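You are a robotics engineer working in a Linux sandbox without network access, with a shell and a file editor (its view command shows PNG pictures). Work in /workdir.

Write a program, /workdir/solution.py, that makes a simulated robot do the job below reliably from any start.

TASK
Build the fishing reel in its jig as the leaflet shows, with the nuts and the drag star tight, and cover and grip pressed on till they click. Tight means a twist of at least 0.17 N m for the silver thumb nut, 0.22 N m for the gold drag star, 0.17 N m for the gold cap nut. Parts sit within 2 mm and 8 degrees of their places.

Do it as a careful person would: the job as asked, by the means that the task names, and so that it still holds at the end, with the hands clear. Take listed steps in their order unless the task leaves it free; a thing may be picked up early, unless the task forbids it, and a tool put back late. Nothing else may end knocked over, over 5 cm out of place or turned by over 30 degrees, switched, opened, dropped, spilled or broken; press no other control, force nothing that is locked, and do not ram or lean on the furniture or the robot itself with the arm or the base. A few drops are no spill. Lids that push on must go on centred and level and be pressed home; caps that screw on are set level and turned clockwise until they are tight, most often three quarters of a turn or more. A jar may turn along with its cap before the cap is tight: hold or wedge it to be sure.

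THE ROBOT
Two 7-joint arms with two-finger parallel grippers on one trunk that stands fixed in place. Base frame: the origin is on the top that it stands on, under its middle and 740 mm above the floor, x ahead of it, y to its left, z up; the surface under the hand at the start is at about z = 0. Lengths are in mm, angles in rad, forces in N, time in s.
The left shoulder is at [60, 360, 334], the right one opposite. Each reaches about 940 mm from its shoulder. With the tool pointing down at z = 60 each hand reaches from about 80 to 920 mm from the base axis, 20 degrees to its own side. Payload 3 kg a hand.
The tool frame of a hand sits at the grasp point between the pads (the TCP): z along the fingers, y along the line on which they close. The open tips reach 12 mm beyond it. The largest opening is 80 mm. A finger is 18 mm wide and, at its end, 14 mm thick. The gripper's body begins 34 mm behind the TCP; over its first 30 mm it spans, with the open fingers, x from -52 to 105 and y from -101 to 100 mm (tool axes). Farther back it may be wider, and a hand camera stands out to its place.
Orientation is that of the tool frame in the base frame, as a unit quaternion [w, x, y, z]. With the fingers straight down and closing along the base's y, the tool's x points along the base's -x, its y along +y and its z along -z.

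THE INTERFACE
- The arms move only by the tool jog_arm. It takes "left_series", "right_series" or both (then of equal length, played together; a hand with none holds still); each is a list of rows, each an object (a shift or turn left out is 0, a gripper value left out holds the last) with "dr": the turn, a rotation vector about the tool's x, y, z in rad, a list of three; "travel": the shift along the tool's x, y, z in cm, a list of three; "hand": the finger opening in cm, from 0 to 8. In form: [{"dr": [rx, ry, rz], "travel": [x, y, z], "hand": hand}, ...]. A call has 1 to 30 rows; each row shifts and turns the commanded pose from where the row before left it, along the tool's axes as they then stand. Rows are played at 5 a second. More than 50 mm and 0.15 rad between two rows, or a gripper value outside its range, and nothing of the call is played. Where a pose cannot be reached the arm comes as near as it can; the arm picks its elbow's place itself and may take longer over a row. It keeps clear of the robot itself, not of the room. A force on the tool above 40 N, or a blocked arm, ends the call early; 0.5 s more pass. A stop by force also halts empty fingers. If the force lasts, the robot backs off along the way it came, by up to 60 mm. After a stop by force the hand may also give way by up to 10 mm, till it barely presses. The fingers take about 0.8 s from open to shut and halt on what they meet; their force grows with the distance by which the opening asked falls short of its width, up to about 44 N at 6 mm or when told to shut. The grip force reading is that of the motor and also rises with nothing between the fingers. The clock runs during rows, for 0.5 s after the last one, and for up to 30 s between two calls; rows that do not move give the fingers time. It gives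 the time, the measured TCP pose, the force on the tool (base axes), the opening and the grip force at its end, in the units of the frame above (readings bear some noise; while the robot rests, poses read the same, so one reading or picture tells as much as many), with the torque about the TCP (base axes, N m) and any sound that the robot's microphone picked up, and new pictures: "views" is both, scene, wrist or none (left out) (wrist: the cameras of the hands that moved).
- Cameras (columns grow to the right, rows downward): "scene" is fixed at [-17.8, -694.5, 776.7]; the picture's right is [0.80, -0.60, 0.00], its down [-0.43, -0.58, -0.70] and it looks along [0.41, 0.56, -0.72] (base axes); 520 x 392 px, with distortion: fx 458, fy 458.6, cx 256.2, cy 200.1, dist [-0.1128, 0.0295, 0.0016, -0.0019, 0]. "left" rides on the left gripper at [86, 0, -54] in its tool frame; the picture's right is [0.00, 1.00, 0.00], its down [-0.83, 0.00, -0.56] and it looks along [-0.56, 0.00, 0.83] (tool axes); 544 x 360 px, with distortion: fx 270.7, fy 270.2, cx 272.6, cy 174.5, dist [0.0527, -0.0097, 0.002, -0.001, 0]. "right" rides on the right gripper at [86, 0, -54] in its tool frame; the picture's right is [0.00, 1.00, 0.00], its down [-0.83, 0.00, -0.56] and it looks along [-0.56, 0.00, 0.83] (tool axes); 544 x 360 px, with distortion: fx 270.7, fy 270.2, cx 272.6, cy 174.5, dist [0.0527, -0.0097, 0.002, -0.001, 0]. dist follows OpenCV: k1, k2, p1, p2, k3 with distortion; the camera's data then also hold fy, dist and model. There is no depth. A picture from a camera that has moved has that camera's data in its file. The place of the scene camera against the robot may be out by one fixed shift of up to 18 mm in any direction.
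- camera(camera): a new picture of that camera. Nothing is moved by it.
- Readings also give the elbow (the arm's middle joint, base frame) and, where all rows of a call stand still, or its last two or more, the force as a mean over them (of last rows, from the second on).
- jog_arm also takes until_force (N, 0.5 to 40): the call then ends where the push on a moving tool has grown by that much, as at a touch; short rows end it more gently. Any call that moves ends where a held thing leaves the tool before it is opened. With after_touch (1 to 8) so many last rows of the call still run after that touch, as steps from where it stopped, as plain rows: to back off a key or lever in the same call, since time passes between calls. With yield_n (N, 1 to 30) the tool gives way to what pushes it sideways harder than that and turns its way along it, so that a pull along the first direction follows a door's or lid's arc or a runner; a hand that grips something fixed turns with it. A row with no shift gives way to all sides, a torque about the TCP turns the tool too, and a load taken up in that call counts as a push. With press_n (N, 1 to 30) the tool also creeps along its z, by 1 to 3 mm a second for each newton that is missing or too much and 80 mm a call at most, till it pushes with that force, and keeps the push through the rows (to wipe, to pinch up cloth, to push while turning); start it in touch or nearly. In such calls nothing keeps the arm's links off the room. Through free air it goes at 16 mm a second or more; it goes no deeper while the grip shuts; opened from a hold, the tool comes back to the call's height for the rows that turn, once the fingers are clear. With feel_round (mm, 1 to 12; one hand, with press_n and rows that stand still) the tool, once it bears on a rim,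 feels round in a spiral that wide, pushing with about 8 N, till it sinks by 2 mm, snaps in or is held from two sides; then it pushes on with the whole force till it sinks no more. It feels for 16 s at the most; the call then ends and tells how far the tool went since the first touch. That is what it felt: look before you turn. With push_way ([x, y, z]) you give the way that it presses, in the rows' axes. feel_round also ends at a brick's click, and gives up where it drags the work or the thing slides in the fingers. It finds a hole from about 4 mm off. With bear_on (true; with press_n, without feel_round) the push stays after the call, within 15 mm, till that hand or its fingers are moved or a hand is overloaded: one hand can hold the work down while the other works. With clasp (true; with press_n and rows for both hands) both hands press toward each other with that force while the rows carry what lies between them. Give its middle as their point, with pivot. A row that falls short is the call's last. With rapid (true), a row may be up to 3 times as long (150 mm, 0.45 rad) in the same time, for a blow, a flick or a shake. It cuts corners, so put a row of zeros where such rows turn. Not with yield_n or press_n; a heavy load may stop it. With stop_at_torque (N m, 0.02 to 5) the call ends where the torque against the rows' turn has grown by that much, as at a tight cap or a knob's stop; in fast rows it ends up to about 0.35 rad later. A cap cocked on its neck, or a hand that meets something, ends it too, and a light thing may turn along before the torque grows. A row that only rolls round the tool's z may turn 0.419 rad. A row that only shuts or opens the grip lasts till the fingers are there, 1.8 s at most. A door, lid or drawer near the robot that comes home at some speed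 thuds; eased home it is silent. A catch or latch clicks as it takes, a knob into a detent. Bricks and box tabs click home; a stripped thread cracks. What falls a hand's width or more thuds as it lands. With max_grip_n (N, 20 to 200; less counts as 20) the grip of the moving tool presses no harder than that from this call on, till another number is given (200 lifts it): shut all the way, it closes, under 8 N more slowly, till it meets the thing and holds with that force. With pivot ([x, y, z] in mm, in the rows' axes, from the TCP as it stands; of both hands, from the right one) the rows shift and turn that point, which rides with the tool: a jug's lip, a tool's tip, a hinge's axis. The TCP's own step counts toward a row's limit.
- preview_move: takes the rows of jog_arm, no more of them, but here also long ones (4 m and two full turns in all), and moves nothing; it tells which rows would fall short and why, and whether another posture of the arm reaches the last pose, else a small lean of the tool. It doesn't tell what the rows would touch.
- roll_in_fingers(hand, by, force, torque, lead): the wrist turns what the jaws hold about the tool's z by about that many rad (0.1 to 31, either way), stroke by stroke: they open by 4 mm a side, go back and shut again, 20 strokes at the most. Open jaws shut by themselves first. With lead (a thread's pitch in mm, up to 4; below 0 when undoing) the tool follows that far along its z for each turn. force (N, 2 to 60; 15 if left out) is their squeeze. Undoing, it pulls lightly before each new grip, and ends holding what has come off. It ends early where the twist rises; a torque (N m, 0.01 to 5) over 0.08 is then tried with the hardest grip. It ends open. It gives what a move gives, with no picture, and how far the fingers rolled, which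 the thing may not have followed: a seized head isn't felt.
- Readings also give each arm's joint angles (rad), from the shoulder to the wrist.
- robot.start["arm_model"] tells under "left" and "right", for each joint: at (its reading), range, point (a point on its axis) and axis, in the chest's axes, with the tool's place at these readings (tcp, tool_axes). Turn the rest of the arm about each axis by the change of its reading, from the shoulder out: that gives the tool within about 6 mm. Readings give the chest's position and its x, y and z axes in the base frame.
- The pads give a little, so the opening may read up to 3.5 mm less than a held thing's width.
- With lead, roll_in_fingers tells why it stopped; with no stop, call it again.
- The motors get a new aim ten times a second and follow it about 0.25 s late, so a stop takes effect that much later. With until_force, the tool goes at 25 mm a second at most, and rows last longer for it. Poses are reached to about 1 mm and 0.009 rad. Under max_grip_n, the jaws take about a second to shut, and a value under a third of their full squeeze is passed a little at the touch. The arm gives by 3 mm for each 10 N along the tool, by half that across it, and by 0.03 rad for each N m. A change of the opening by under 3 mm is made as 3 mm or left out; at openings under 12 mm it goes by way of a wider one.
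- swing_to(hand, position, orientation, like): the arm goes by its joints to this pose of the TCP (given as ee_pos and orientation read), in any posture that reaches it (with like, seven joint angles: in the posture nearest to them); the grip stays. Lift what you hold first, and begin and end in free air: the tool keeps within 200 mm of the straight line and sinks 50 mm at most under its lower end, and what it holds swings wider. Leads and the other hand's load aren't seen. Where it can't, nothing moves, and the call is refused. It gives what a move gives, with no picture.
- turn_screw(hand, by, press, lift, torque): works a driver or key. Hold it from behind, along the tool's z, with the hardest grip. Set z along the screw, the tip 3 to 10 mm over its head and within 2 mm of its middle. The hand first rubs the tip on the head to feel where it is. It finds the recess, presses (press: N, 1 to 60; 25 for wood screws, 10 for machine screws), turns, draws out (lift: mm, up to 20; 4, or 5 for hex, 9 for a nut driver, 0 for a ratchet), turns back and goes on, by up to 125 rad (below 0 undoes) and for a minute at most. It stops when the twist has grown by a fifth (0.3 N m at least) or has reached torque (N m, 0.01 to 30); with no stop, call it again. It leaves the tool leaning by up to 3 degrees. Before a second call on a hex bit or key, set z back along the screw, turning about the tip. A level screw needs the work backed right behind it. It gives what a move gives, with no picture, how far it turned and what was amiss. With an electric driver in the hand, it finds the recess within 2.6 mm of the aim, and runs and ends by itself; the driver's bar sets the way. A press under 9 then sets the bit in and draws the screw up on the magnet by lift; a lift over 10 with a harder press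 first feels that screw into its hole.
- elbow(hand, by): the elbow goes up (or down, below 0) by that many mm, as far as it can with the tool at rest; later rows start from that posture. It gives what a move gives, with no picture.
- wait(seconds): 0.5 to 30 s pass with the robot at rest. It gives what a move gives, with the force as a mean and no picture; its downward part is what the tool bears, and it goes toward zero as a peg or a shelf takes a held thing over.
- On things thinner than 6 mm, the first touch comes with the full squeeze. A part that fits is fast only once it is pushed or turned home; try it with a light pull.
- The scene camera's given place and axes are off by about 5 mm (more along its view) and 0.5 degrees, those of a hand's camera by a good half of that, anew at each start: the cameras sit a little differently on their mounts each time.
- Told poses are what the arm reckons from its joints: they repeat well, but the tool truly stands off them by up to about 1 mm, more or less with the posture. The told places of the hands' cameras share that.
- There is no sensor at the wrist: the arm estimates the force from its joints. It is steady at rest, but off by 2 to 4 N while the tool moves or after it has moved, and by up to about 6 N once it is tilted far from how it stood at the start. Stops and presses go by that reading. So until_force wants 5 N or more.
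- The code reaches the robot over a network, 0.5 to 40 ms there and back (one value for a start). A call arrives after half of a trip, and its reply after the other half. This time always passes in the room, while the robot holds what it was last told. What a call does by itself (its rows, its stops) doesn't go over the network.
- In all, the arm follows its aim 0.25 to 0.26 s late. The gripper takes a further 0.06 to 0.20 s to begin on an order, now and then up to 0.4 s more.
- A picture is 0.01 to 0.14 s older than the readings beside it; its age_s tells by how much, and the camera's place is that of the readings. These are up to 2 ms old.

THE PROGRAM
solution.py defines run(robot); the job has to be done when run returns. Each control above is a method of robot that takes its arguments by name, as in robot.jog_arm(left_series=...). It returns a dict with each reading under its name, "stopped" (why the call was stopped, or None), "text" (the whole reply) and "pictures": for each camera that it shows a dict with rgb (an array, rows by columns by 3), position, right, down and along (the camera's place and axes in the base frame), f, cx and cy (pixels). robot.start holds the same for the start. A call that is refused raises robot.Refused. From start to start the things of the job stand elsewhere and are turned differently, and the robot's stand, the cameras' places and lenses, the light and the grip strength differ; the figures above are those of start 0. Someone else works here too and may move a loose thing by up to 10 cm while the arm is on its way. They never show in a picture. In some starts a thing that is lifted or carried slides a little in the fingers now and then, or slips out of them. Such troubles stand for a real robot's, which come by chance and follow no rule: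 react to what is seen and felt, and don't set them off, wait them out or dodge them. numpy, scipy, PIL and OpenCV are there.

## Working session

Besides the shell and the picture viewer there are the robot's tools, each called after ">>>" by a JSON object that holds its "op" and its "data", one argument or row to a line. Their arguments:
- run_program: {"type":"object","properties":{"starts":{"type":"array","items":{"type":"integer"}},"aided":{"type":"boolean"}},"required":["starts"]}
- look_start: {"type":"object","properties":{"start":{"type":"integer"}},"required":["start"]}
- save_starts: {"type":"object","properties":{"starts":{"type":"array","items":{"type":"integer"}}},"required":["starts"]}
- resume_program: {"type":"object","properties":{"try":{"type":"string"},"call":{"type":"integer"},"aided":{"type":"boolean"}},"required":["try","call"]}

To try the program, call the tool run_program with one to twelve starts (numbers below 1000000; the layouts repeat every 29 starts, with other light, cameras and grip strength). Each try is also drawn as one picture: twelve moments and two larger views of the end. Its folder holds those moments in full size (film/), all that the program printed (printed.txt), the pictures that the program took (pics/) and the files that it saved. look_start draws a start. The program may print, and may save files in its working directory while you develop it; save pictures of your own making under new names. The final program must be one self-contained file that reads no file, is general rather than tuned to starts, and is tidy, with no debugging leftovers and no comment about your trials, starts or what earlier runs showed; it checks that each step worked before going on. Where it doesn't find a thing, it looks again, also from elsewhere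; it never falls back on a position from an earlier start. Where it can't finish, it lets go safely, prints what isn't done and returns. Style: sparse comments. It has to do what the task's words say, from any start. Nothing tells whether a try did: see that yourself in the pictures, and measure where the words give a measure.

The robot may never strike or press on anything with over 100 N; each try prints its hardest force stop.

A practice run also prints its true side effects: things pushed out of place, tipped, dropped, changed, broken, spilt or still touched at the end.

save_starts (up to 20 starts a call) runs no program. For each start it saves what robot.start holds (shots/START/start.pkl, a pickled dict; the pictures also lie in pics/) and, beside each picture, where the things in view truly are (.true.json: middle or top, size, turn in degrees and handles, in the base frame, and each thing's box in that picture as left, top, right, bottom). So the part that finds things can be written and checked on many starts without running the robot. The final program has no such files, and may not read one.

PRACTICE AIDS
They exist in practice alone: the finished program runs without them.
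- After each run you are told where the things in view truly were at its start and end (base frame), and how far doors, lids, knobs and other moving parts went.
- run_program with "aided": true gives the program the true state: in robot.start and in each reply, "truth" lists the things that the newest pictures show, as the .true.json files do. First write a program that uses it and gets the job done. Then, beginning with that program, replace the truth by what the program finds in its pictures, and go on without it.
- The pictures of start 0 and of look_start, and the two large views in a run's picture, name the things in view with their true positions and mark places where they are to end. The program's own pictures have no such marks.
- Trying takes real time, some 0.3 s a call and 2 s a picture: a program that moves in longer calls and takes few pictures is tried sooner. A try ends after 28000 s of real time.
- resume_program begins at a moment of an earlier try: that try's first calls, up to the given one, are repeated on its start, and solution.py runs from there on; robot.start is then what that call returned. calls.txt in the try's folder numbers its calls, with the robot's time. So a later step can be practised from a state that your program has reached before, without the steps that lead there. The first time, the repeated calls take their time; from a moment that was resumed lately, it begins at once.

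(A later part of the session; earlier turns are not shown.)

```bash
cd /workdir; ls; ls dev; wc -l dev/*.py
```

```text
__pycache__
dev
pics
runs
shots
solution.py
start0
arm.py
bench.py
build.sh
devlib.py
devrun.py
exp.py
fake.py
final.sh
final_v1.py
final_v2.py
find.py
geo.py
grasp.py
hand.py
head.txt
kin.py
load.py
match.py
mos.py
old
parts.py
plan.py
room.py
scout.py
shape.py
show.py
steps.py
t_find.py
view.py
work.py
   239 dev/arm.py
   148 dev/bench.py
    66 dev/devlib.py
    15 dev/devrun.py
    30 dev/exp.py
    23 dev/fake.py
  2297 dev/final_v1.py
  2327 dev/final_v2.py
   238 dev/find.py
    77 dev/geo.py
   202 dev/grasp.py
    65 dev/hand.py
    66 dev/kin.py
    38 dev/load.py
    96 dev/match.py
    12 dev/mos.py
    72 dev/parts.py
   174 dev/plan.py
   122 dev/room.py
   100 dev/scout.py
   166 dev/shape.py
    28 dev/show.py
    62 dev/steps.py
    21 dev/t_find.py
   141 dev/view.py
   363 dev/work.py
  7188 total
```

```bash
cd /workdir/dev; cat find.py; cat /tmp/t133.py; cat /tmp/t130.py
```

```text
FLAT, TRIALS = np.array([1, 1, 0, 0, 0, 0.01]), 4000


def total(shape, places, views):
    return tally(shape, places, views)[0]


def find_fixture(kind, xs, ys, yaws, views, stance=np.eye(4)):
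    shape, grid = shape_of(kind), lattice(xs, ys, deg(yaws)).reshape(-1, 3)
    places = pose(grid * [1, 1, 0]) @ spin(grid[:, 2]) @ stance
    place, _ = climb(lambda p: total(shape, p, views), places, np.zeros(3), 10 * FLAT, 14)
    return Thing(kind, refine(shape, place, views, 8 * FLAT, (8, 8, 6, 6, 4, 3, 2, 1.5), 0.7))


def find_mat(views, centre):
    """The corners of the mat: walls stand at its far and left sides."""
    reach, corners = np.arange(0, 900, 3), np.zeros((2, 2))
    for corner, axis, sign, across in ((1, 0, 1, 450), (1, 1, 1, 150), (0, 1, -1, 150)):
        cells = lattice(sign * reach, np.arange(-across, across, 10), [0])[:, :, 0][..., [axis, 1 - axis, 2]] + centre
        other = sum(view.evidence[view.cells(view.project(cells))][..., 2 * OTHER + 1] * 1.0 * view.shows(cells) for view in views)
        corners[corner, axis] = centre[axis] + sign * reach[np.cumsum(other.sum(1)).argmin()]
    return corners


def quality(thing, views):
    """How well the pictures bear the thing out, and in how many of them it shows."""
    evidence, most, shown = tally(thing.shape, thing.pose[None], views)[:, 0]
    return evidence / max(most, 1), shown


def aloft(place):
    return place is not None and place[2] > DECK - 5


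def convincing(part, views):
    if aloft(part.middle) and sharpness(part.shape, part.pose, views) < 0.23:
        return False
    faint = part.kind == "black washer" or part.kind == "pillar" and abs(part.pose[2, 2]) > 0.8
    fit, shown = quality(part, views)
    return fit > (0.15 if faint else {"pinion": 0.2, "grip": 0.2, "foot": 0.27}.get(part.kind, 0.35)) and shown > 0.4


def vanished(part, views):
    """Whether the pictures fail to bear the part out and show the bare bench in its place."""
    cells = [(view, view.cells(view.project(apply(part.pose, part.shape.skin)))) for view in views]
    other = np.hstack([view.evidence[at][view.free[at] > 0, 2 * OTHER + 1] for view, at in cells] + [0])
    return quality(part, views)[0] < 0.1 and other.mean() < (60 if part.shape.radius > 15 else 0)


def sharpness(shape, place, views):
    """How closely the model's edges lie on those of the pictures."""
    terms = [edge_terms(shape, place, view, 1.5) for view in views]
    return sum(t[2].sum() for t in terms) / max(sum(t[4].sum() for t in terms), 1)


def likeness(kind, place, views):
    return sharpness(shape_of(kind), place, views) + 0.5 * quality(Thing(kind, place), views)[0]


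def turned_to_holes(place, views, centre, angles):
    """The head plate turned about a point of its own, so that its holes lie on those in the pictures."""
    rings = np.vstack([np.c_[circle(r, *at), np.full(20, 10)] for at in LONG_RODS + SHORT_RODS for r in (1.3, 4.4)])
    places, worth = place @ pose([*centre, 0]) @ spin(deg(angles)) @ inv(pose([*centre, 0])), np.zeros(len(angles))
    for view in views:
        cells = view.cells(view.project(from_tools(places, rings).reshape(-1, 4, 2, 20, 3)))
        step = np.linalg.norm(np.median(np.diff(view.tone[cells], axis=2)[:, :, 0], 2), axis=2) * view.free[cells].all((2, 3))
        worth += (step / (step + 0.5)).sum(1)
    return places[worth.argmax()] if worth.max() > np.median(worth) + 1 else place


def calibrate(jig, views):
    """Fit the jig and the place of one hand's camera to each other."""
    mount, fits = views[0].mount, []

    def for_mounts(mounts):
        return sum(match(jig.shape, view.frame @ inv(view.told @ mounts) @ place, view)[0] for view in views)

    for quarter in range(4):
        place, mount[:] = jig.pose @ spin(quarter * np.pi / 2), np.eye(4)
        for size in (1, 0.5):
            place = climb(lambda p: total(jig.shape, p, views), place[None], np.zeros(3), 3 * size * FLAT, 6)[0]
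            mount[:] = climb(for_mounts, mount[None].copy(), np.zeros(3), size * np.array([2, 2, 3, 0.004, 0.004, 0.004]), 6)[0]
        place = refine(jig.shape, place, views, 3 * FLAT, (4, 3, 3, 2, 2, 1.5, 1.5, 1.5), 0.3, (3, 3, 5, 0.01, 0.01, 0.01))
        fits.append((sharpness(jig.shape, place, views), place, mount.copy()))
    fit, jig.pose, mount[:] = max(fits, key=lambda f: f[0])
    return fit


def guesses(shape, usual, views, room, count, level):
    """Random resting places that put a point of the body on a pixel of its material; any extra ones lean more."""
    downs = shape.rests[RANDOM.integers(len(shape.rests), size=count)]
    downs[::2] = usual
    stood = unit(np.cross(downs, -Z) + 1e-6 * X) * np.arccos(-downs[:, 2:])
    leans = RANDOM.normal(size=(count, 3)) * [1, 1, 0] * RANDOM.choice([0, 0.25], (count, 1))
    leans[TRIALS:] = RANDOM.normal(size=(count - TRIALS, 3)) * [0.5, 0.5, 0]
    rots = turn(leans) @ turn(RANDOM.uniform(0, 7, (count, 1)) * Z) @ turn(stood)
    picks = RANDOM.integers(len(shape.skin), size=(count, 24))
    picks = picks[np.arange(count), np.minimum(shape.skin_normal[picks] @ rots[:, 2, :, None], 0.6).argmax(1)[:, 0]]
    spots, lowest = (rots @ shape.skin[picks, :, None])[..., 0], (rots[:, 2] @ shape.corners.T).min(1)
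    places = []
    for material in np.unique(shape.skin_material):
        found = [np.argwhere((view.evidence[..., 2 * material] > 20) & (view.free > 0)) for view in views]
        owner, pixels = np.repeat(np.arange(len(views)), [len(f) for f in found]), np.vstack(found)[:, ::-1]
        ours = np.flatnonzero(shape.skin_material[picks] == material)
        drawn = RANDOM.integers(max(len(pixels), 1), size=len(ours))
        for k in np.unique(owner[drawn] if len(pixels) else []):
            which, eye, rays = ours[owner[drawn] == k], views[k].eye, views[k].rays(pixels[drawn[owner[drawn] == k]])
            rise = spots[which, 2] - lowest[which]
            height = points = rise + level
            for _ in range(2):
                points = eye + rays * ((height - eye[2]) / np.minimum(rays[:, 2], -0.1))[:, None]
                height = rise + np.maximum(room.floor(points), level) + RANDOM.exponential(2, len(which))
            places.append(pose(points - spots[which], rots[which])[room.on_bench(points)])
    return np.vstack(places + [np.zeros((0, 4, 4))])


def merit(kind, places, views, room):
    """The pictures' evidence for each place, less a share where the body would float, sink or lean."""
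    shape = shape_of(kind)
    corners = from_tools(places, shape.corners[::max(1, len(shape.corners) // 30)])
    over_deck = corners[..., 2].min(1) - DECK
    gap = np.where(over_deck > -15, over_deck, (corners[..., 2] - room.floor(corners, -3)).min(1))
    lean = np.arccos(np.clip((-places[:, 2, :3] @ np.vstack([shape.rests, -Z]).T).max(1), -1, 1))
    doubt = 0.03 * np.maximum(-gap - 1, 0) + 0.01 * np.maximum(gap - 1, 0) + lean * shape.high[2] / 250
    doubt += 0.02 * np.minimum(tilt_of(places), 1.5) + ~room.on_bench(corners).all(1)
    evidence, most, shown = tally(shape, places, views)
    return (evidence - doubt * most) / (shown + 0.7)


def laid(part, downs):
    """The part turned about its middle onto the nearest of these faces, and that face."""
    down = max(downs, key=lambda d: -part.pose[2, :3] @ d)
    return Thing(part.kind, pose(part.middle, align(part.pose[:3, :3] @ down, -Z)) @ pose(-part.middle) @ part.pose), down


def settle(part, views, room, slack=0.4):
    """Fit a loose part's edges; one that has nothing to lean on, or all but rests on a face, is set square."""
    shape = part.shape
    part.pose = refine(shape, part.pose, views, (2, 2, 2, 0.15, 0.15, 0.15), slack=slack)
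    square, down = laid(part, np.vstack([shape.rests, -Z]))
    floor = room.plain_floor(square, part)
    lean = np.arccos(np.clip(-part.pose[2, :3] @ down, -1, 1))
    if not 0.01 < abs(down[2]) < 0.999 and lean < (0.05 if floor is None else 0.3):
        if floor is not None:
            square.pose[2, 3] += floor - apply(square.pose, shape.corners)[:, 2].min()
        part.pose = refine(shape, square.pose, views, (1, 1, 1 if floor is None else 0.2, 0, 0, 0.1), (3, 2, 1.5, 1.5), slack)
    if part.kind == "head plate":
        part.pose = turned_to_holes(part.pose, views, (0, 0), np.arange(-180, 180))
    part.score = merit(part.kind, part.pose[None], views, room)[0] * (0.3 + sharpness(shape, part.pose, views))
    return part


def likelier(one, other, views):
    """Of two fits, the better one, going mostly by the edges that they do not share."""
    sums = np.zeros((2, 2))
    for view in views:
        terms = [edge_terms(part.shape, part.pose, view, 1.5) for part in (one, other)]
        for row, (points, _, weights, _, spans), (rival, *_) in zip(sums, terms, terms[::-1]):
            own = cKDTree(view.project(rival)).query(view.project(points))[0] > 2.5
            row += weights[own].sum(), spans[own].sum()
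    marks = [one.score, other.score] * (0.25 + sums[:, 0] / (sums[:, 1] + 10))
    return (one, other)[marks.argmax()]


def right_way_round(part, views, room):
    """The part as it was found, or else turned in much the same space, if the pictures bear that out better."""
    if part.kind in (*REVERSIBLE, "spool", "head plate"):
        return part
    centre, spread = part.shape.middle, np.repeat([2, 0.25], 3)
    turns = turn(np.pi * np.eye(3)) if part.kind in SPINS else np.array([align(Z, way) for way in OUTLOOKS[::14]])
    places = [climb(lambda p: merit(part.kind, p, views, room), place[None], centre, spread, 8)[0]
              for place in part.pose @ pose(centre, turns) @ pose(-centre)]
    best, *rivals = sorted([part] + [settle(Thing(part.kind, place), views, room) for place in places], key=lambda t: -t.score)
    for rival in rivals:
        if rival.score > 0.7 * best.score and (part.kind in SPINS or tilt_of(inv(best.pose) @ rival.pose) > 1):
            best = likelier(best, rival, views)
    return best


def seated(kind, views, room, near):
    """Parts that stand on their pegs on the boards: there is no doubt what they are."""
    found = []
    for seat in room.seats(kind):
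        part = Thing(kind, pose(seat))
        if near is None or np.linalg.norm(part.middle - near) < 30:
            part.pose = climb(lambda p: total(part.shape, p, views), part.pose[None], np.zeros(3), 1.5 * FLAT, 5)[0]
            if quality(part, views)[0] > 0.1:
                found.append(settle(part, views, room))
                part.score += 1000
    return found


def candidates(kind, views, room, near, effort, known):
    shape, found = shape_of(kind), seated(kind, views, room, near)
    places = np.vstack([guesses(shape, usual_down(kind), views, room, effort * TRIALS, DECK * aloft(near)), *known])
    middles = from_tools(places, shape.middle[None])[:, 0]
    scores = merit(kind, places, views, room)
    if near is not None:
        scores[np.linalg.norm(middles - near, axis=1) > (55 if aloft(near) else 15 + shape.radius / 2)] = -np.inf
    for void in room.voids if near is None else ():
        scores[np.linalg.norm(middles - void, axis=1) < 20] = -np.inf
    for _ in range(1 + min(effort, 3) if kind in LARGE else 6):
        if not (scores > 0).any():
            break
        close = np.linalg.norm(middles - middles[scores.argmax()], axis=1) < max(16, 0.7 * shape.radius)
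        own = [view for view in views if view.frames(middles[scores.argmax()], shape.radius)]
        spread, fits = np.repeat([2 + shape.radius / 12, 0.25], 3), []
        for group in (close & (tilt_of(places) < 0.8), close & (tilt_of(places) >= 0.8)):
            if group.any():
                fits.append(climb(lambda p: merit(kind, p, own, room), places[group], shape.middle, spread, 12))
        found += [settle(Thing(kind, place), own, room) for place, score in fits if score > 0.7 * max(f[1] for f in fits)]
        scores[close] = -np.inf
    return [part for part in found if not any(part.lies_in(t) for t in (room.leaflet, *room.trunk, *room.parts))
            and convincing(part, views)]


def find_parts(kinds, views, room, near=None, effort=1, known=()):
    """The likeliest place for each of these parts, among what the pictures show and nothing known explains."""
    region = lattice(*(room.mat + [[0, 10], [-12, -12]]).T, [0]).reshape(-1, 3)
    if aloft(near):
        ring = circle(62, *room.jig.pose[:2, 3])
        region = np.vstack([np.c_[ring, np.full(len(ring), DECK + rise)] for rise in (0, 30)])
    for view in views:
        view.screen(room.things(), level=DECK + 2 if aloft(near) else -np.inf)
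        outside = np.ones_like(view.free)
        view.cover(outside, region, 0)
        view.free[outside > 0] = 0
    found = [thing for kind in set(kinds) for thing in candidates(kind, views, room, near, effort, known)]
    found, sites = sorted(found, key=lambda t: -t.score), []
    table = np.zeros((len(kinds), len(found) + len(kinds)))
    picks = {}
    for thing in found:
        site = next((i for i, other in enumerate(sites) if thing.lies_in(other) or other.lies_in(thing)), len(sites))
        sites += [thing] * (site == len(sites))
        for row in np.flatnonzero(np.array(kinds) == thing.kind):
            if thing.score > table[row, site]:
                table[row, site], picks[row, site] = thing.score, thing
    return [picks[pair] for pair in zip(*linear_sum_assignment(-table)) if pair in picks]
exec(open('/tmp/rp.py').read())
R=Rec('040_start26'); room=R.room; foot=np.array([272,460,25.]); sh=shape_of('foot'); T=pickle.load(open('/tmp/foot26.pkl','rb'))
def err(P): return np.min([np.linalg.norm(from_tools(P@tw,sh.corners[::10])-apply(T,sh.corners[::10]),axis=2).mean(1) for tw in twins('foot')],0)
def hope(P,vs,h):
    ev,most,shown=tally(sh,P,vs); c=from_tools(P,sh.corners[::max(1,len(sh.corners)//30)]); gap=(c[...,2]-room.floor(c,-3)).min(1)
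    return (ev+(h-0.03*np.maximum(-gap-1,0)-0.01*np.maximum(gap-1,0))*most)/(shown+0.7)
def breed(score,P,centre,spread,N,kids,rounds):
    s=score(P)
    for n,sc in zip(np.geomspace(N,N/8,rounds).astype(int),np.geomspace(1,0.4,rounds)):
        b=np.argsort(-s)[:n]; fresh=jolted(P[b],centre,spread*sc,kids); fs=score(fresh)
        P=np.concatenate([P[b,None],fresh.reshape(len(b),kids,4,4)],1); s=np.c_[s[b],fs.reshape(len(b),kids)]
        P,s=P[np.arange(len(b)),s.argmax(1)],s.max(1)
    return P,s
for a,b,out in((217,226,1),(226,235,1),(92,144,0)):
    room.parts=[Thing(k,p) for k,p in pickle.load(open('/tmp/p26.pkl','rb')) if k not in(('foot','bush','spool') if out else ())]
    ws=[R.view(n) for n in R.C if a<n<b]; find_parts(['cap'],ws,room)
    P=guesses(sh,X,ws,room,12000,0); e=err(P); print(a,len(P),(np.linalg.norm(from_tools(P,sh.middle[None])[:,0]-foot,axis=1)<50).sum(),np.sort(e)[:5],merit('foot',P[np.argsort(e)[:5]],ws,room))
    for h in (0,0.3,0.6):
        t0=time.process_time(); r=[]
        for _ in range(5):
            Q,s=breed(lambda p:hope(p,ws,h),guesses(sh,X,ws,room,12000,0),sh.middle,np.repeat([2+sh.radius/12,0.25],3),300,12,8); r.append((round(err(Q)[s.argmax()]),int((err(Q)<5).sum())))
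        print('  h',h,r,round((time.process_time()-t0)/5,1),flush=True)
exec(open('/tmp/rp.py').read())
R=Rec('040_start26'); room=R.room; foot=np.array([272,460,25.]); sh=shape_of('foot'); T=pickle.load(open('/tmp/foot26.pkl','rb'))
for a,b,out in((217,226,1),(226,235,1),(40,92,0),(92,144,0)):
    room.parts=[Thing(k,p) for k,p in pickle.load(open('/tmp/p26.pkl','rb')) if k not in(('foot','bush','spool') if out else ())]
    ws=[R.view(n) for n in R.C if a<n<b]
    for e in (1,3,9):
        t0=time.process_time(); r=[find_parts(['foot'],ws,room,effort=e) for _ in range(6)]
        print(a,e,[(round(np.linalg.norm(p[0].middle-foot)),round(quality(p[0],ws)[0],2)) if p else None for p in r],round((time.process_time()-t0)/6,1),flush=True)
```

```bash
cd /workdir/dev; cat match.py bench.py plan.py
```

```text
RANDOM = np.random.default_rng(1)


def match(shape, places, view):
    """For each place: the evidence that the picture gives, the most it could give, and how much is in free view."""
    local, n = (inv(view.frame) @ places).astype(np.float32), shape.detail
    rot, shift = local[:, :3, :3], local[:, None, :3, 3]
    eyes = -(shift @ rot)[:, 0] - shape.middle
    outlooks, which = np.unique((eyes @ OUTLOOKS.T).argmax(1), return_inverse=True)
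    rows = np.array([shape.sketch(o) for o in outlooks])[which]
    points = rows[..., :3] @ rot.mT + shift
    tip, way = points[:, n:], rows[:, n:, 3:6] @ rot.mT
    way = way[..., :2] * tip[..., 2:] - tip[..., :2] * way[..., 2:]
    slant = np.round(np.arctan2(way[..., 0], -way[..., 1]) * (8 / np.pi)).astype(int) % 8
    aside = (rows[:, :n, 3:6] @ places[:, 2, :3, None].astype(np.float32))[..., 0] < 0.55
    layer = np.hstack([2 * rows[:, :n, 6].astype(int) + aside, 12 + slant])
    row, column = view.cells(view.pixels(points))
    weight = rows[..., 7] * view.free[row, column]
    best = np.where(layer == 2 * SILVER + 1, 0.3, 1)
    return (weight * view.evidence[row, column, layer]).sum(1) / 100, (weight * best).sum(1), weight.sum(1) / rows[..., 7].sum(1)


def tally(shape, places, views):
    total, middles = np.zeros((3, len(places))), from_tools(places, shape.middle[None])[:, 0]
    for view in views:
        near, batch = np.flatnonzero(view.frames(middles, shape.radius)), 50000 // shape.detail
        for i in range(0, len(near), batch):
            total[:, near[i:i + batch]] += match(shape, places[near[i:i + batch]], view)
    return total


def gain(shape, places, views):
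    evidence, _, shown = tally(shape, places, views)
    return evidence / (shown + 0.7)


def jolted(places, centre, spread, count):
    """Random neighbours of each place, turned about its own centre."""
    places = np.repeat(places, count, 0)
    noise = RANDOM.normal(size=(len(places), 6)) * spread * RANDOM.uniform(0.2, 1.3, (len(places), 1))
    centres = places[:, :3, :3] @ centre + places[:, :3, 3]
    places[:, :3, :3] = turn(noise[:, 3:]) @ places[:, :3, :3]
    places[:, :3, 3] = centres + noise[:, :3] - places[:, :3, :3] @ centre
    return places


def climb(score, places, centre, spread, rounds=9, keep=8):
    """The best place that a narrowing random search finds near the given ones, and its score."""
    scores = score(places)
    for scale in np.geomspace(1, 0.12, rounds):
        best = np.argsort(-scores)[:keep]
        fresh = jolted(places[best], centre, scale * np.array(spread), 100 // len(best))
        places, scores = np.vstack([places[best], fresh]), np.r_[scores[best], score(fresh)]
    return places[scores.argmax()], scores.max()


def edge_terms(shape, place, view, reach):
    """The model's edge points in view, their offsets to the picture's edges, weights, and pixels per mm of shift."""
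    index = shape.seen_edges(apply(inv(place), view.eye))[0]
    index = index[view.shows(apply(place, shape.point[index]))]
    points = apply(place, shape.point[index])
    if not len(index):
        return points, np.zeros(0), np.zeros(0), points, np.zeros(0)
    pixels = view.project(points)
    slopes = np.stack([view.project(points + 0.01 * axis) - pixels for axis in (X, Y, Z)], 1) / 0.01
    along = (shape.tangent[index] @ place[:3, :3].T)[:, None] @ slopes
    normals = unit(along[:, 0])[:, ::-1] * [1, -1]
    offsets, strength = view.edge_offsets(pixels, normals, reach)
    span = np.minimum(shape.length[index] * np.linalg.norm(along[:, 0], axis=1) / 2, 1)
    weights = span * strength / (strength + 0.12) / (1 + (offsets / (0.25 * reach + 0.1)) ** 2)
    return points, offsets, weights, (slopes @ normals[..., None])[..., 0], span


def refine(shape, place, views, spread, reaches=(4, 3, 2, 1.5, 1.5), slack=0.3, mount_spread=None, axes=None):
    """Fit the model's edges to the pictures; each picture may be off by the slack, and the camera's mount may move."""
    slack, spread = np.broadcast_to(slack, len(views)), np.array(spread, float)
    free = np.r_[spread, np.zeros(6) if mount_spread is None else mount_spread, np.repeat(slack, 3)]
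    stiffness, moved = 1 / np.maximum(free, 1e-6) ** 2, np.zeros(len(free))
    for reach in reaches:
        normal, pull = np.diag(stiffness), -stiffness * moved
        frame = pose(apply(place, shape.middle)) if axes is None else axes
        for k, view in enumerate(views):
            own = slice(12 + 3 * k, 15 + 3 * k)
            points, offsets, weights, slope, _ = edge_terms(shape, shifted(place, moved[own]), view, reach)
            jac = np.zeros((len(points), len(free)))
            jac[:, own] = slope
            jac[:, :3], jac[:, 3:6] = (v @ frame[:3, :3] for v in (slope, np.cross(points - frame[:3, 3], slope)))
            jac[:, 6:9], jac[:, 9:12] = (-v @ view.frame[:3, :3] for v in (slope, np.cross(points - view.eye, slope)))
            normal += jac.T @ (jac * weights[:, None])
            pull += jac.T @ (weights * offsets)
        step = np.linalg.solve(normal, pull)
        moved += step
        place = frame @ pose(step[:3], turn(step[3:6])) @ inv(frame) @ place
        if mount_spread is not None:
            views[0].mount[:] = views[0].mount @ pose(step[6:9], turn(step[9:12]))
    return place
class Bench:
    """Keeps track of where things are."""

    def __init__(self, arms, room):
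        self.arms, self.room, self.scout = arms, room, Scout(arms, room)
        self.missing = LARGE + SMALL

    def overview(self, shift):
        views = []
        for arm in self.arms:
            for x, y, headings in ((310, 230, [0, 20, -20]), (430, 300, [90, -90, 180])):
                tools = view_poses(np.array([x + shift, arm.side * (y + shift), 0.0]), [480, 430], [10, 0], headings)
                for tool, q in list(zip(*self.scout.stances(arm, tools, (0.0,))[:2]))[:1]:
                    views += self.scout.look_from(arm, tool, q)
        return views

    def find_fixtures(self, views):
        room, (x, y) = self.room, self.room.jig.pose[:2, 3]
        for view in views:
            view.screen([room.jig, *room.trunk])
        room.boards = [find_fixture(kind, x + np.arange(-90, 220, 15), y + side * np.arange(180, 400, 15), (-10, 0, 10), views)
                       for kind, side in (("left board", 1), ("right board", -1))]
        room.leaflet = find_fixture("leaflet", x + np.arange(100, 330, 15), y + np.arange(-200, 200, 15), (-8, 0, 8), views,
                                    pose(rot=turn(X * np.pi / 2)))
        for view in views:
            view.screen([room.jig, room.leaflet, *room.trunk])
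        room.mat = find_mat(views, room.jig.pose[:3, 3])

    def learn(self):
        room, views = self.room, []
        for arm in self.arms:
            arm.jog(shifted(arm.tool, Z * max(0, 400 - arm.tool[2, 3])))
        for arm in sorted(self.arms, key=lambda a: a.side * a.tool[1, 3]):
            arm.park()
        for shift in (0, -50, 50):
            views += self.overview(shift)
            room.jig = find_fixture("jig", range(150, 480, 12), range(-250, 350, 12), (0, 30, 60), views)
            if quality(room.jig, views)[0] > 0.45:
                break
        else:
            raise Trouble("the jig is not to be seen")
        self.find_fixtures(views)
        for arm in self.arms:
            close = []
            for distance, slope in [(190, 35), (190, 35), (180, 10), (260, 45), (190, 35), (230, 25), (200, 45), (200, 20)]:
                close += self.scout.look_at(room.jig.pose[:3, 3] + 60 * Z, distance, close, slope, [arm], [room.jig])
                if len(close) >= 5 and calibrate(room.jig, close) > 0.3:
                    break
            else:
                raise Trouble("the jig does not look as it should")
        self.find_fixtures(views)
        room.built.append(Thing("tail plate", room.jig.pose))
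        self.search()

    def claim(self, views):
        """Look for the missing parts in these pictures."""
        for effort in (1, 3, 9) if views else ():
            for kinds in [[kind] for kind in LARGE if kind in self.missing] + [[kind for kind in self.missing if kind in SMALL]]:
                for part in find_parts(kinds, views, self.room, effort=effort) if kinds else ():
                    self.keep(part, self.room.parts)
                    log("  found", part.kind, part.middle, np.degrees(tilt_of(part.pose)), part.score, off_truth(part))  #D

    def search(self, kind=None):
        """Look all over the bench for a missing part, or for all of them; at last without trusting what was known."""
        for offset in (0, 40, 20):
            if kind in self.missing if kind else self.missing:
                log("  survey for", kind, self.missing)  #D
                views = self.scout.survey(offset=offset)
                for part in list(self.room.parts) if kind and offset == 20 else ():
                    self.lose(part)
                self.claim(views)
        if kind in self.missing:
            self.room.voids.clear()

    def search_deck(self, kind, seat):
        """Look for a missing part on top of the head plate, away from its seat."""
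        top, views = np.array([*self.room.jig.pose[:2, 3], DECK + 8]), []
        for _ in range(4):
            views += self.scout.look_at(top, 200, views, 25, without=self.room.built)
        for part in find_parts([kind], views, self.room, top, 3) if views else ():
            log("  on deck", kind, part.middle, sharpness(part.shape, part.pose, views), quality(part, views))  #D
            if aloft(part.middle) and np.linalg.norm((part.pose - seat)[:2, 3]) > 8:
                self.keep(part, self.room.parts)

    def look_round(self, place):
        views = []
        for _ in range(3):
            views += self.scout.look_at([*place[:2], 10], 300, views, 20)
        self.claim(views)

    def lose(self, part):
        self.room.remove(part)
        self.missing.append(part.kind)

    def keep(self, part, group):
        self.missing.remove(part.kind)
        group.append(part)

    def shown(self, thing, views):
        for view in views:
            view.screen(self.room.things([thing]), thing)
        return quality(thing, views)

    def review(self, views, target):
        """Follow any neighbour of the target that these pictures show to have been moved."""
        for part in [p for p in self.room.parts if p is not target and np.linalg.norm(p.middle - target.middle) < 130]:
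            if self.shown(part, views)[1] > 0.7 and vanished(part, views):
                self.lose(part)
                for found in find_parts([part.kind], views, self.room):
                    log("  review", part.kind, part.middle, found.middle)  #D
                    if 10 < np.linalg.norm(found.middle - part.middle) < 120 and quality(found, views)[0] > 0.35:
                        self.keep(found, self.room.parts)
                        raise Trouble(f"the {part.kind} was moved")
                self.keep(part, self.room.parts)

    def inspect(self, part):
        """Find the part afresh in close pictures, and return them; none if it is not there."""
        views = []
        for slope in (40, 15, 40)[:2 + (self.room.plain_floor(part, part) is None or tilt_of(part.pose) > 0.1)]:
            views += self.scout.look_at(part.middle, 150 + part.shape.radius, views, slope, without=[part])
        self.lose(part)
        for found in find_parts([part.kind], views, self.room, part.middle, known=[part.pose[None]]) if views else ():
            self.shown(found, views)
            found = right_way_round(settle(found, views, self.room), views, self.room)
            if sharpness(part.shape, found.pose, views) > 0.08:
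                part.pose = found.pose
                self.keep(part, self.room.parts)
                self.review(views, part)
                return views
        for view in views: note(view, "gone", [part])  #D
        log("  gone", part.kind, part.middle, off_truth(part))  #D
        return []

    def stereo(self, arm, tool, q, target, without=()):
        """Two pictures of the target with the hand turned alike: one from aside, then one from the tool pose."""
        shifts = lattice(range(-75, 76, 25), range(-75, 76, 25), [10, 40, 80, 120]).reshape(-1, 3)
        tools = shifted(tool, np.vstack([np.zeros(3), shifts]))
        joints, slack = arm.chain.solve(tools, q, rounds=20)
        ways = unit(from_tools(tools, CAMERA[None])[:, 0] - target)
        rim = target + np.vstack([14 * np.eye(3), -14 * np.eye(3)[:2]])
        screens = [t for t in self.room.things(without) if np.linalg.norm(t.middle - target) < 120 + t.shape.radius]
        worth = np.minimum(np.arccos(np.clip(ways @ ways[0], -1, 1)), 0.55) + 0.3 * ways[:, 2]
        worth += self.scout.sees(arm, joints, tools, rim, screens).mean(1) - np.linalg.norm(tools[:, :3, 3] - target, axis=1) / 600
        worth[(slack < 0.05) | (arm.free_room(joints, arm.other.home) < 18)] = -np.inf
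        views = self.scout.look_from(arm, tools[worth.argmax()], joints[worth.argmax()]) if worth.max() > -np.inf else []
        arm.other.park()
        arm.travel(joints[0], tool)
        return views + [arm.look()]
Plan = namedtuple("Plan", "cost arm width gap pick pick_joints goal place_joints drop hold")
RISES = np.array([0, 3, 6, 10, 14, 18, 23, 28, 34, 41, 50, 62, 76, 92, 110.0])
HOVER, STROKE = 45.0, deg(72)


@cache
def holds_of(kind, site, lean):
    """The site's frames, and the ways to set the leaning pads on it: cost, tool pose, and the frames that allow it."""
    frames = pose([*site.at, 0]) @ spin(deg(site.azimuths))
    offsets = lattice(np.arange(-9, 10, 3), [0], np.arange(site.low - 10, site.high + 13, 1.5)).reshape(-1, 3)
    tools = pose(offsets, turn(Y * deg(lean)) @ DOWN)
    line = into_tools(tools, np.arange(site.low + 0.25, site.high, 0.5)[:, None] * Z)
    touch = (np.abs(line[..., 0]) < 7.5) & (np.abs(line[..., 2] - 2) < 9.6)
    share = np.minimum(touch.sum(1) / 2 / min(site.high - site.low, 15), 1)
    middle = (line * touch[..., None]).sum(1) / np.maximum(touch.sum(1), 1)[:, None]
    costs = site.cost + 3 * (1 - share) + 0.08 * np.abs(middle[:, 0]) + 0.04 * np.abs(middle[:, 2] - 2)
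    holds = []
    for i in sorted(np.flatnonzero(share > 0.4), key=lambda i: costs[i]):
        fits = hand_distance(into_tools(frames @ tools[i], shape_of(kind).shell), site.width + 4).min(1) > 1.4
        holds += [(costs[i], tools[i], fits)] * bool(fits.any())
    return frames, holds


def downs_of(part):
    """Ways for a part to rest: as usual, else on its side."""
    sides = [down for down in part.shape.rests if abs(down @ usual_down(part.kind)) < 0.5]
    return usual_down(part.kind), *[down if part.kind in SPINS else unit(down * [1, 0, 1]) for down in sides[:1]]


def squeeze_cost(room, over):
    return np.where((room > 0.8) & (over > 0.3), 0.5 * np.maximum(0, 4 - room) ** 1.5 + np.maximum(0, 2 - over), np.inf)


class Planner:
    """Finds an arm and a hold with which a part can be both picked up and set down."""

    def __init__(self, arms, room):
        self.arms, self.room = arms, room

    def reach(self, arm, tools, rise, roll=0.0):
        """Postures for the tool poses from which the arm can rise and roll on, and their costs."""
        flat = tools.reshape(-1, 4, 4)
        q, cost = np.zeros((len(flat), 7)), np.full(len(flat), np.inf)
        stretch = np.linalg.norm(flat[:, :3, 3] - arm.chain.point[0], axis=1)
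        ok = (flat[:, 2, 2] < -0.4) & (stretch < 900)
        if ok.any():
            q[ok], cost[ok] = arm.postures(flat[ok])
        cost += np.maximum(0, stretch - 600) / 200
        for turning in range(1 + bool(roll)):
            ok = np.isfinite(cost)
            if ok.any():
                there, slack = arm.chain.rolled(q[ok], roll) if turning else arm.chain.solve(shifted(flat[ok], Z * rise), q[ok], rounds=16)
                fine = (slack > 0.05 + 0.25 * turning) & (arm.link_room(there, arm.other.home) > 2)
                cost[ok] += np.where(fine, 4 * np.maximum(0, 0.25 - slack), np.inf)
        return q.reshape(*tools.shape[:-2], 7), cost.reshape(tools.shape[:-2])

    def swept(self, tools, gap, points, rises):
        """The cost of each tool pose at each rise, for a hand that comes straight down to it."""
        room, over = self.room.hand_room(shifted(tools[:, None], rises[:, None] * Z).reshape(-1, 4, 4), gap, points, 6.0)
        room = np.minimum.accumulate(room.reshape(len(tools), -1)[:, ::-1], 1)[:, ::-1]
        return squeeze_cost(room, over.reshape(room.shape))

    def pick_costs(self, tools, width, part, others):
        gaps = np.minimum(width + np.array([14, 7]), 80)
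        costs = [self.swept(tools, gap, np.vstack([others, part.points]), np.array([0, 12, 27, HOVER]))[:, 0] for gap in gaps]
        shut = self.swept(tools, width, others, np.zeros(1))[:, 0]
        return np.min(costs, 0) + shut / 2, gaps[np.argmin(costs, 0)]

    def place_costs(self, tools, width, others, drop, roll, limit=np.inf):
        gap, costs = min(width + 6, 80), np.full((len(tools), len(RISES)), np.inf)
        ok = self.swept(tools, gap, others, RISES[RISES <= drop][-1:])[:, 0] < limit
        if ok.any():
            costs[ok] = self.swept(tools[ok], gap, others, RISES) + np.where(RISES <= drop, 0.06 * RISES, np.inf)
            for angle in np.linspace(0, roll, 4)[1:] if roll else ():
                costs[ok, 0] = np.maximum(costs[ok, 0], self.swept(tools[ok] @ spin(angle), gap, others, RISES[:1])[:, 0])
        return costs.min(1), RISES[costs.argmin(1)]

    def plan(self, part, goals, lean=0, drop=0, rise=HOVER, roll=0.0, limit=np.inf, prices=0.0):
        """The best way to bring the part to one of the goals, or None."""
        uphill = np.arctan2(part.pose[2, 1], part.pose[2, 0]) * (part.kind not in SPINS)
        starts, best = part.pose @ spin(uphill) @ twins(part.kind), None
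        others = self.room.points([part])
        ends = [others[cKDTree(places[:, :3, 3]).query(others)[0] < 260] for places in (starts, goals)]
        leans = [0] if roll else (-8, *range(-180, 180, 15))
        for price, site, slant in sorted((site.cost + abs(slant - lean) / 20, site, slant) for site in SITES[part.kind] for slant in leans):
            frames = pose([*site.at, 0]) @ spin(deg(site.azimuths))
            sides = [places[:, None] @ frames for places in (starts, goals)]
            height = RANDOM.uniform(site.low, site.high) if self.arms[0].daring else site.high
            rough = [side @ pose(Z * height, turn(Y * deg(slant)) @ DOWN) for side in sides]
            if price >= limit or not ((rough[0][..., 2, 2] < -0.4).any(0) & (rough[1][..., 2, 2] < -0.4).any(0)).any():
                continue
            picks = np.array([self.reach(arm, rough[0], HOVER)[1] for arm in self.arms])
            if np.isinf(picks).all():
                continue
            later, places = map(np.array, zip(*(self.reach(arm, rough[1], rise, roll) for arm in self.arms)))
            places += np.reshape(prices, (-1, 1))
            for cost, hold, fits in holds_of(part.kind, site, slant)[1]:
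                cost += price - site.cost
                if roll and hold[0, 3]:
                    continue
                up, down = costs = picks + np.where(fits, 0, np.inf), places.copy()
                gap, fall = np.zeros(up.shape[1:]), np.zeros(down.shape[1:])
                for k in np.argsort([np.isfinite(side).sum() for side in costs]):
                    least = (cost + costs[k] + costs[1 - k].min(1, keepdims=True)).min(0)
                    use = least < limit
                    costs[k][:, ~use], tools = np.inf, sides[k][use] @ hold
                    if use.any():
                        if k:
                            extra, fall[use] = self.place_costs(tools, site.width, ends[1], drop, roll, limit - least[use])
                        else:
                            extra, gap[use] = self.pick_costs(tools, site.width, part, ends[0])
                        costs[k][:, use] += extra
                totals = cost + up.min(1) + down.min(1)
                a, f = np.unravel_index(totals.argmin(), totals.shape)
                if totals[a, f] < limit:
                    s, g = up[a, :, f].argmin(), down[a, :, f].argmin()
                    q, check = self.reach(self.arms[a], sides[0][s, f] @ hold, HOVER)
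                    if check < picks[a, s, f] + 2:
                        best = Plan(totals[a, f], self.arms[a], site.width, gap[s, f], sides[0][s, f] @ hold, q,
                                    goals[g], later[a][g, f], fall[g, f], frames[f] @ hold)
                        limit = best.cost - 0.15
                    else:
                        picks[a, s, f] += 1
        return best

    def spots(self, part, down, count=3):
        """Level free places in good reach of both arms."""
        cells = lattice(np.arange(150, 520, 15), self.room.jig.pose[1, 3] + np.arange(-360, 361, 15), [0]).reshape(-1, 3)
        size = np.linalg.norm((part.shape.corners - part.shape.middle) @ align(down, -Z)[:2].T, axis=1).max() + 8
        cells[:, 2] = self.room.floor(cells, size)
        points = self.room.points([part])
        free = cKDTree(points[points[:, 2] < 110, :2]).query(cells[:, :2])[0] - size
        reach = np.array([np.linalg.norm((cells - arm.chain.point[0])[:, :2], axis=1) for arm in self.arms])
        worth = np.minimum(free, 60) - 0.3 * np.maximum(0, 350 - reach.min(0)) - 0.05 * np.maximum(0, reach.max(0) - 550)
        worth -= 30 * (np.linalg.norm((cells - part.middle)[:, :2], axis=1) < 70) * (part.pose[2, :3] @ down < -0.99)
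        worth[(cells[:, 2] != self.room.floor(cells, -size)) | (cells[:, 2] > 10) | (free < 10)] = -np.inf
        spots = []
        while len(spots) < count and np.isfinite(worth).any():
            spots.append(cells[worth.argmax()])
            worth[np.linalg.norm(cells - spots[-1], axis=1) < 90] = -np.inf
        return np.reshape(spots, (-1, 3))

    def rest_goals(self, part, down):
        """Poses in which to let the part go, and their prices: one that is turned far may fall the last of the way."""
        stance, shape, tips = pose(rot=align(down, -Z)), part.shape, [np.zeros(3)]
        corners = apply(stance, shape.corners - shape.centroid)
        feet = corners[corners[:, 2] < corners[:, 2].min() + 0.3]
        for way in (X, -X, Y, -Y)[:(2 + 2 * (part.kind in SPINS)) * int(abs(tilt_of(part.pose) - tilt_of(stance)) > 0.7)]:
            tips.append(np.cross(Z, way) * min(0.55 * np.arctan2((feet @ way).max(), -feet[0, 2]), deg(25)))
        alike = np.eye(4)[None] if abs(down[2]) > 0.9 or part.kind in SPINS else twins(part.kind, 2)
        rots = (spin(deg(np.arange(0, 360, 30)))[:, None, None] @ pose(rot=turn(tips))[:, None] @ stance @ alike).reshape(-1, 4, 4)
        lift = rots[:, :3, :3] @ shape.middle * [-1, -1, 0] - from_tools(rots, shape.corners)[..., 2:].min(1) * Z
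        goals = shifted(rots, self.spots(part, down)[:, None] + lift).reshape(-1, 4, 4)
        prices = 1.5 * (np.arange(len(goals) // len(alike)) % len(tips) > 0) + RANDOM.random(len(goals) // len(alike))
        if len(alike) > 1:
            righting = goals @ pose(shape.middle + 6 * X, turn(Y * deg(60)) @ DOWN)
            costs = np.array([self.reach(arm, righting, HOVER)[1] for arm in self.arms]).reshape(2, len(prices), len(alike))
            prices += np.minimum(costs.min(2), 5).sum(0) + np.minimum(costs.min((0, 2)), 10)
        return goals, np.repeat(prices, len(alike))

    def put_down(self, arm):
        """A free place for what the arm holds, and the posture for it."""
        part, others = arm.load, self.room.points()
        for down in (*downs_of(part), max(part.shape.rests, key=lambda d: -(arm.tool @ arm.load_pose)[2, :3] @ d)):
            goals, prices = self.rest_goals(part, down)
            tools = goals @ inv(arm.load_pose)
            q, cost = self.reach(arm, tools, HOVER)
            ok = np.isfinite(cost)
            if ok.any():
                cost[ok] += self.place_costs(tools[ok], arm.gap, others, 3, 0)[0] + 0.1 * np.linalg.norm(q[ok] - arm.joints, axis=1)
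                best = (cost + prices).argmin()
                if np.isfinite(cost[best]):
                    return goals[best], q[best]
        raise Cramped(f"there is no place to put the {part.kind} down")
```

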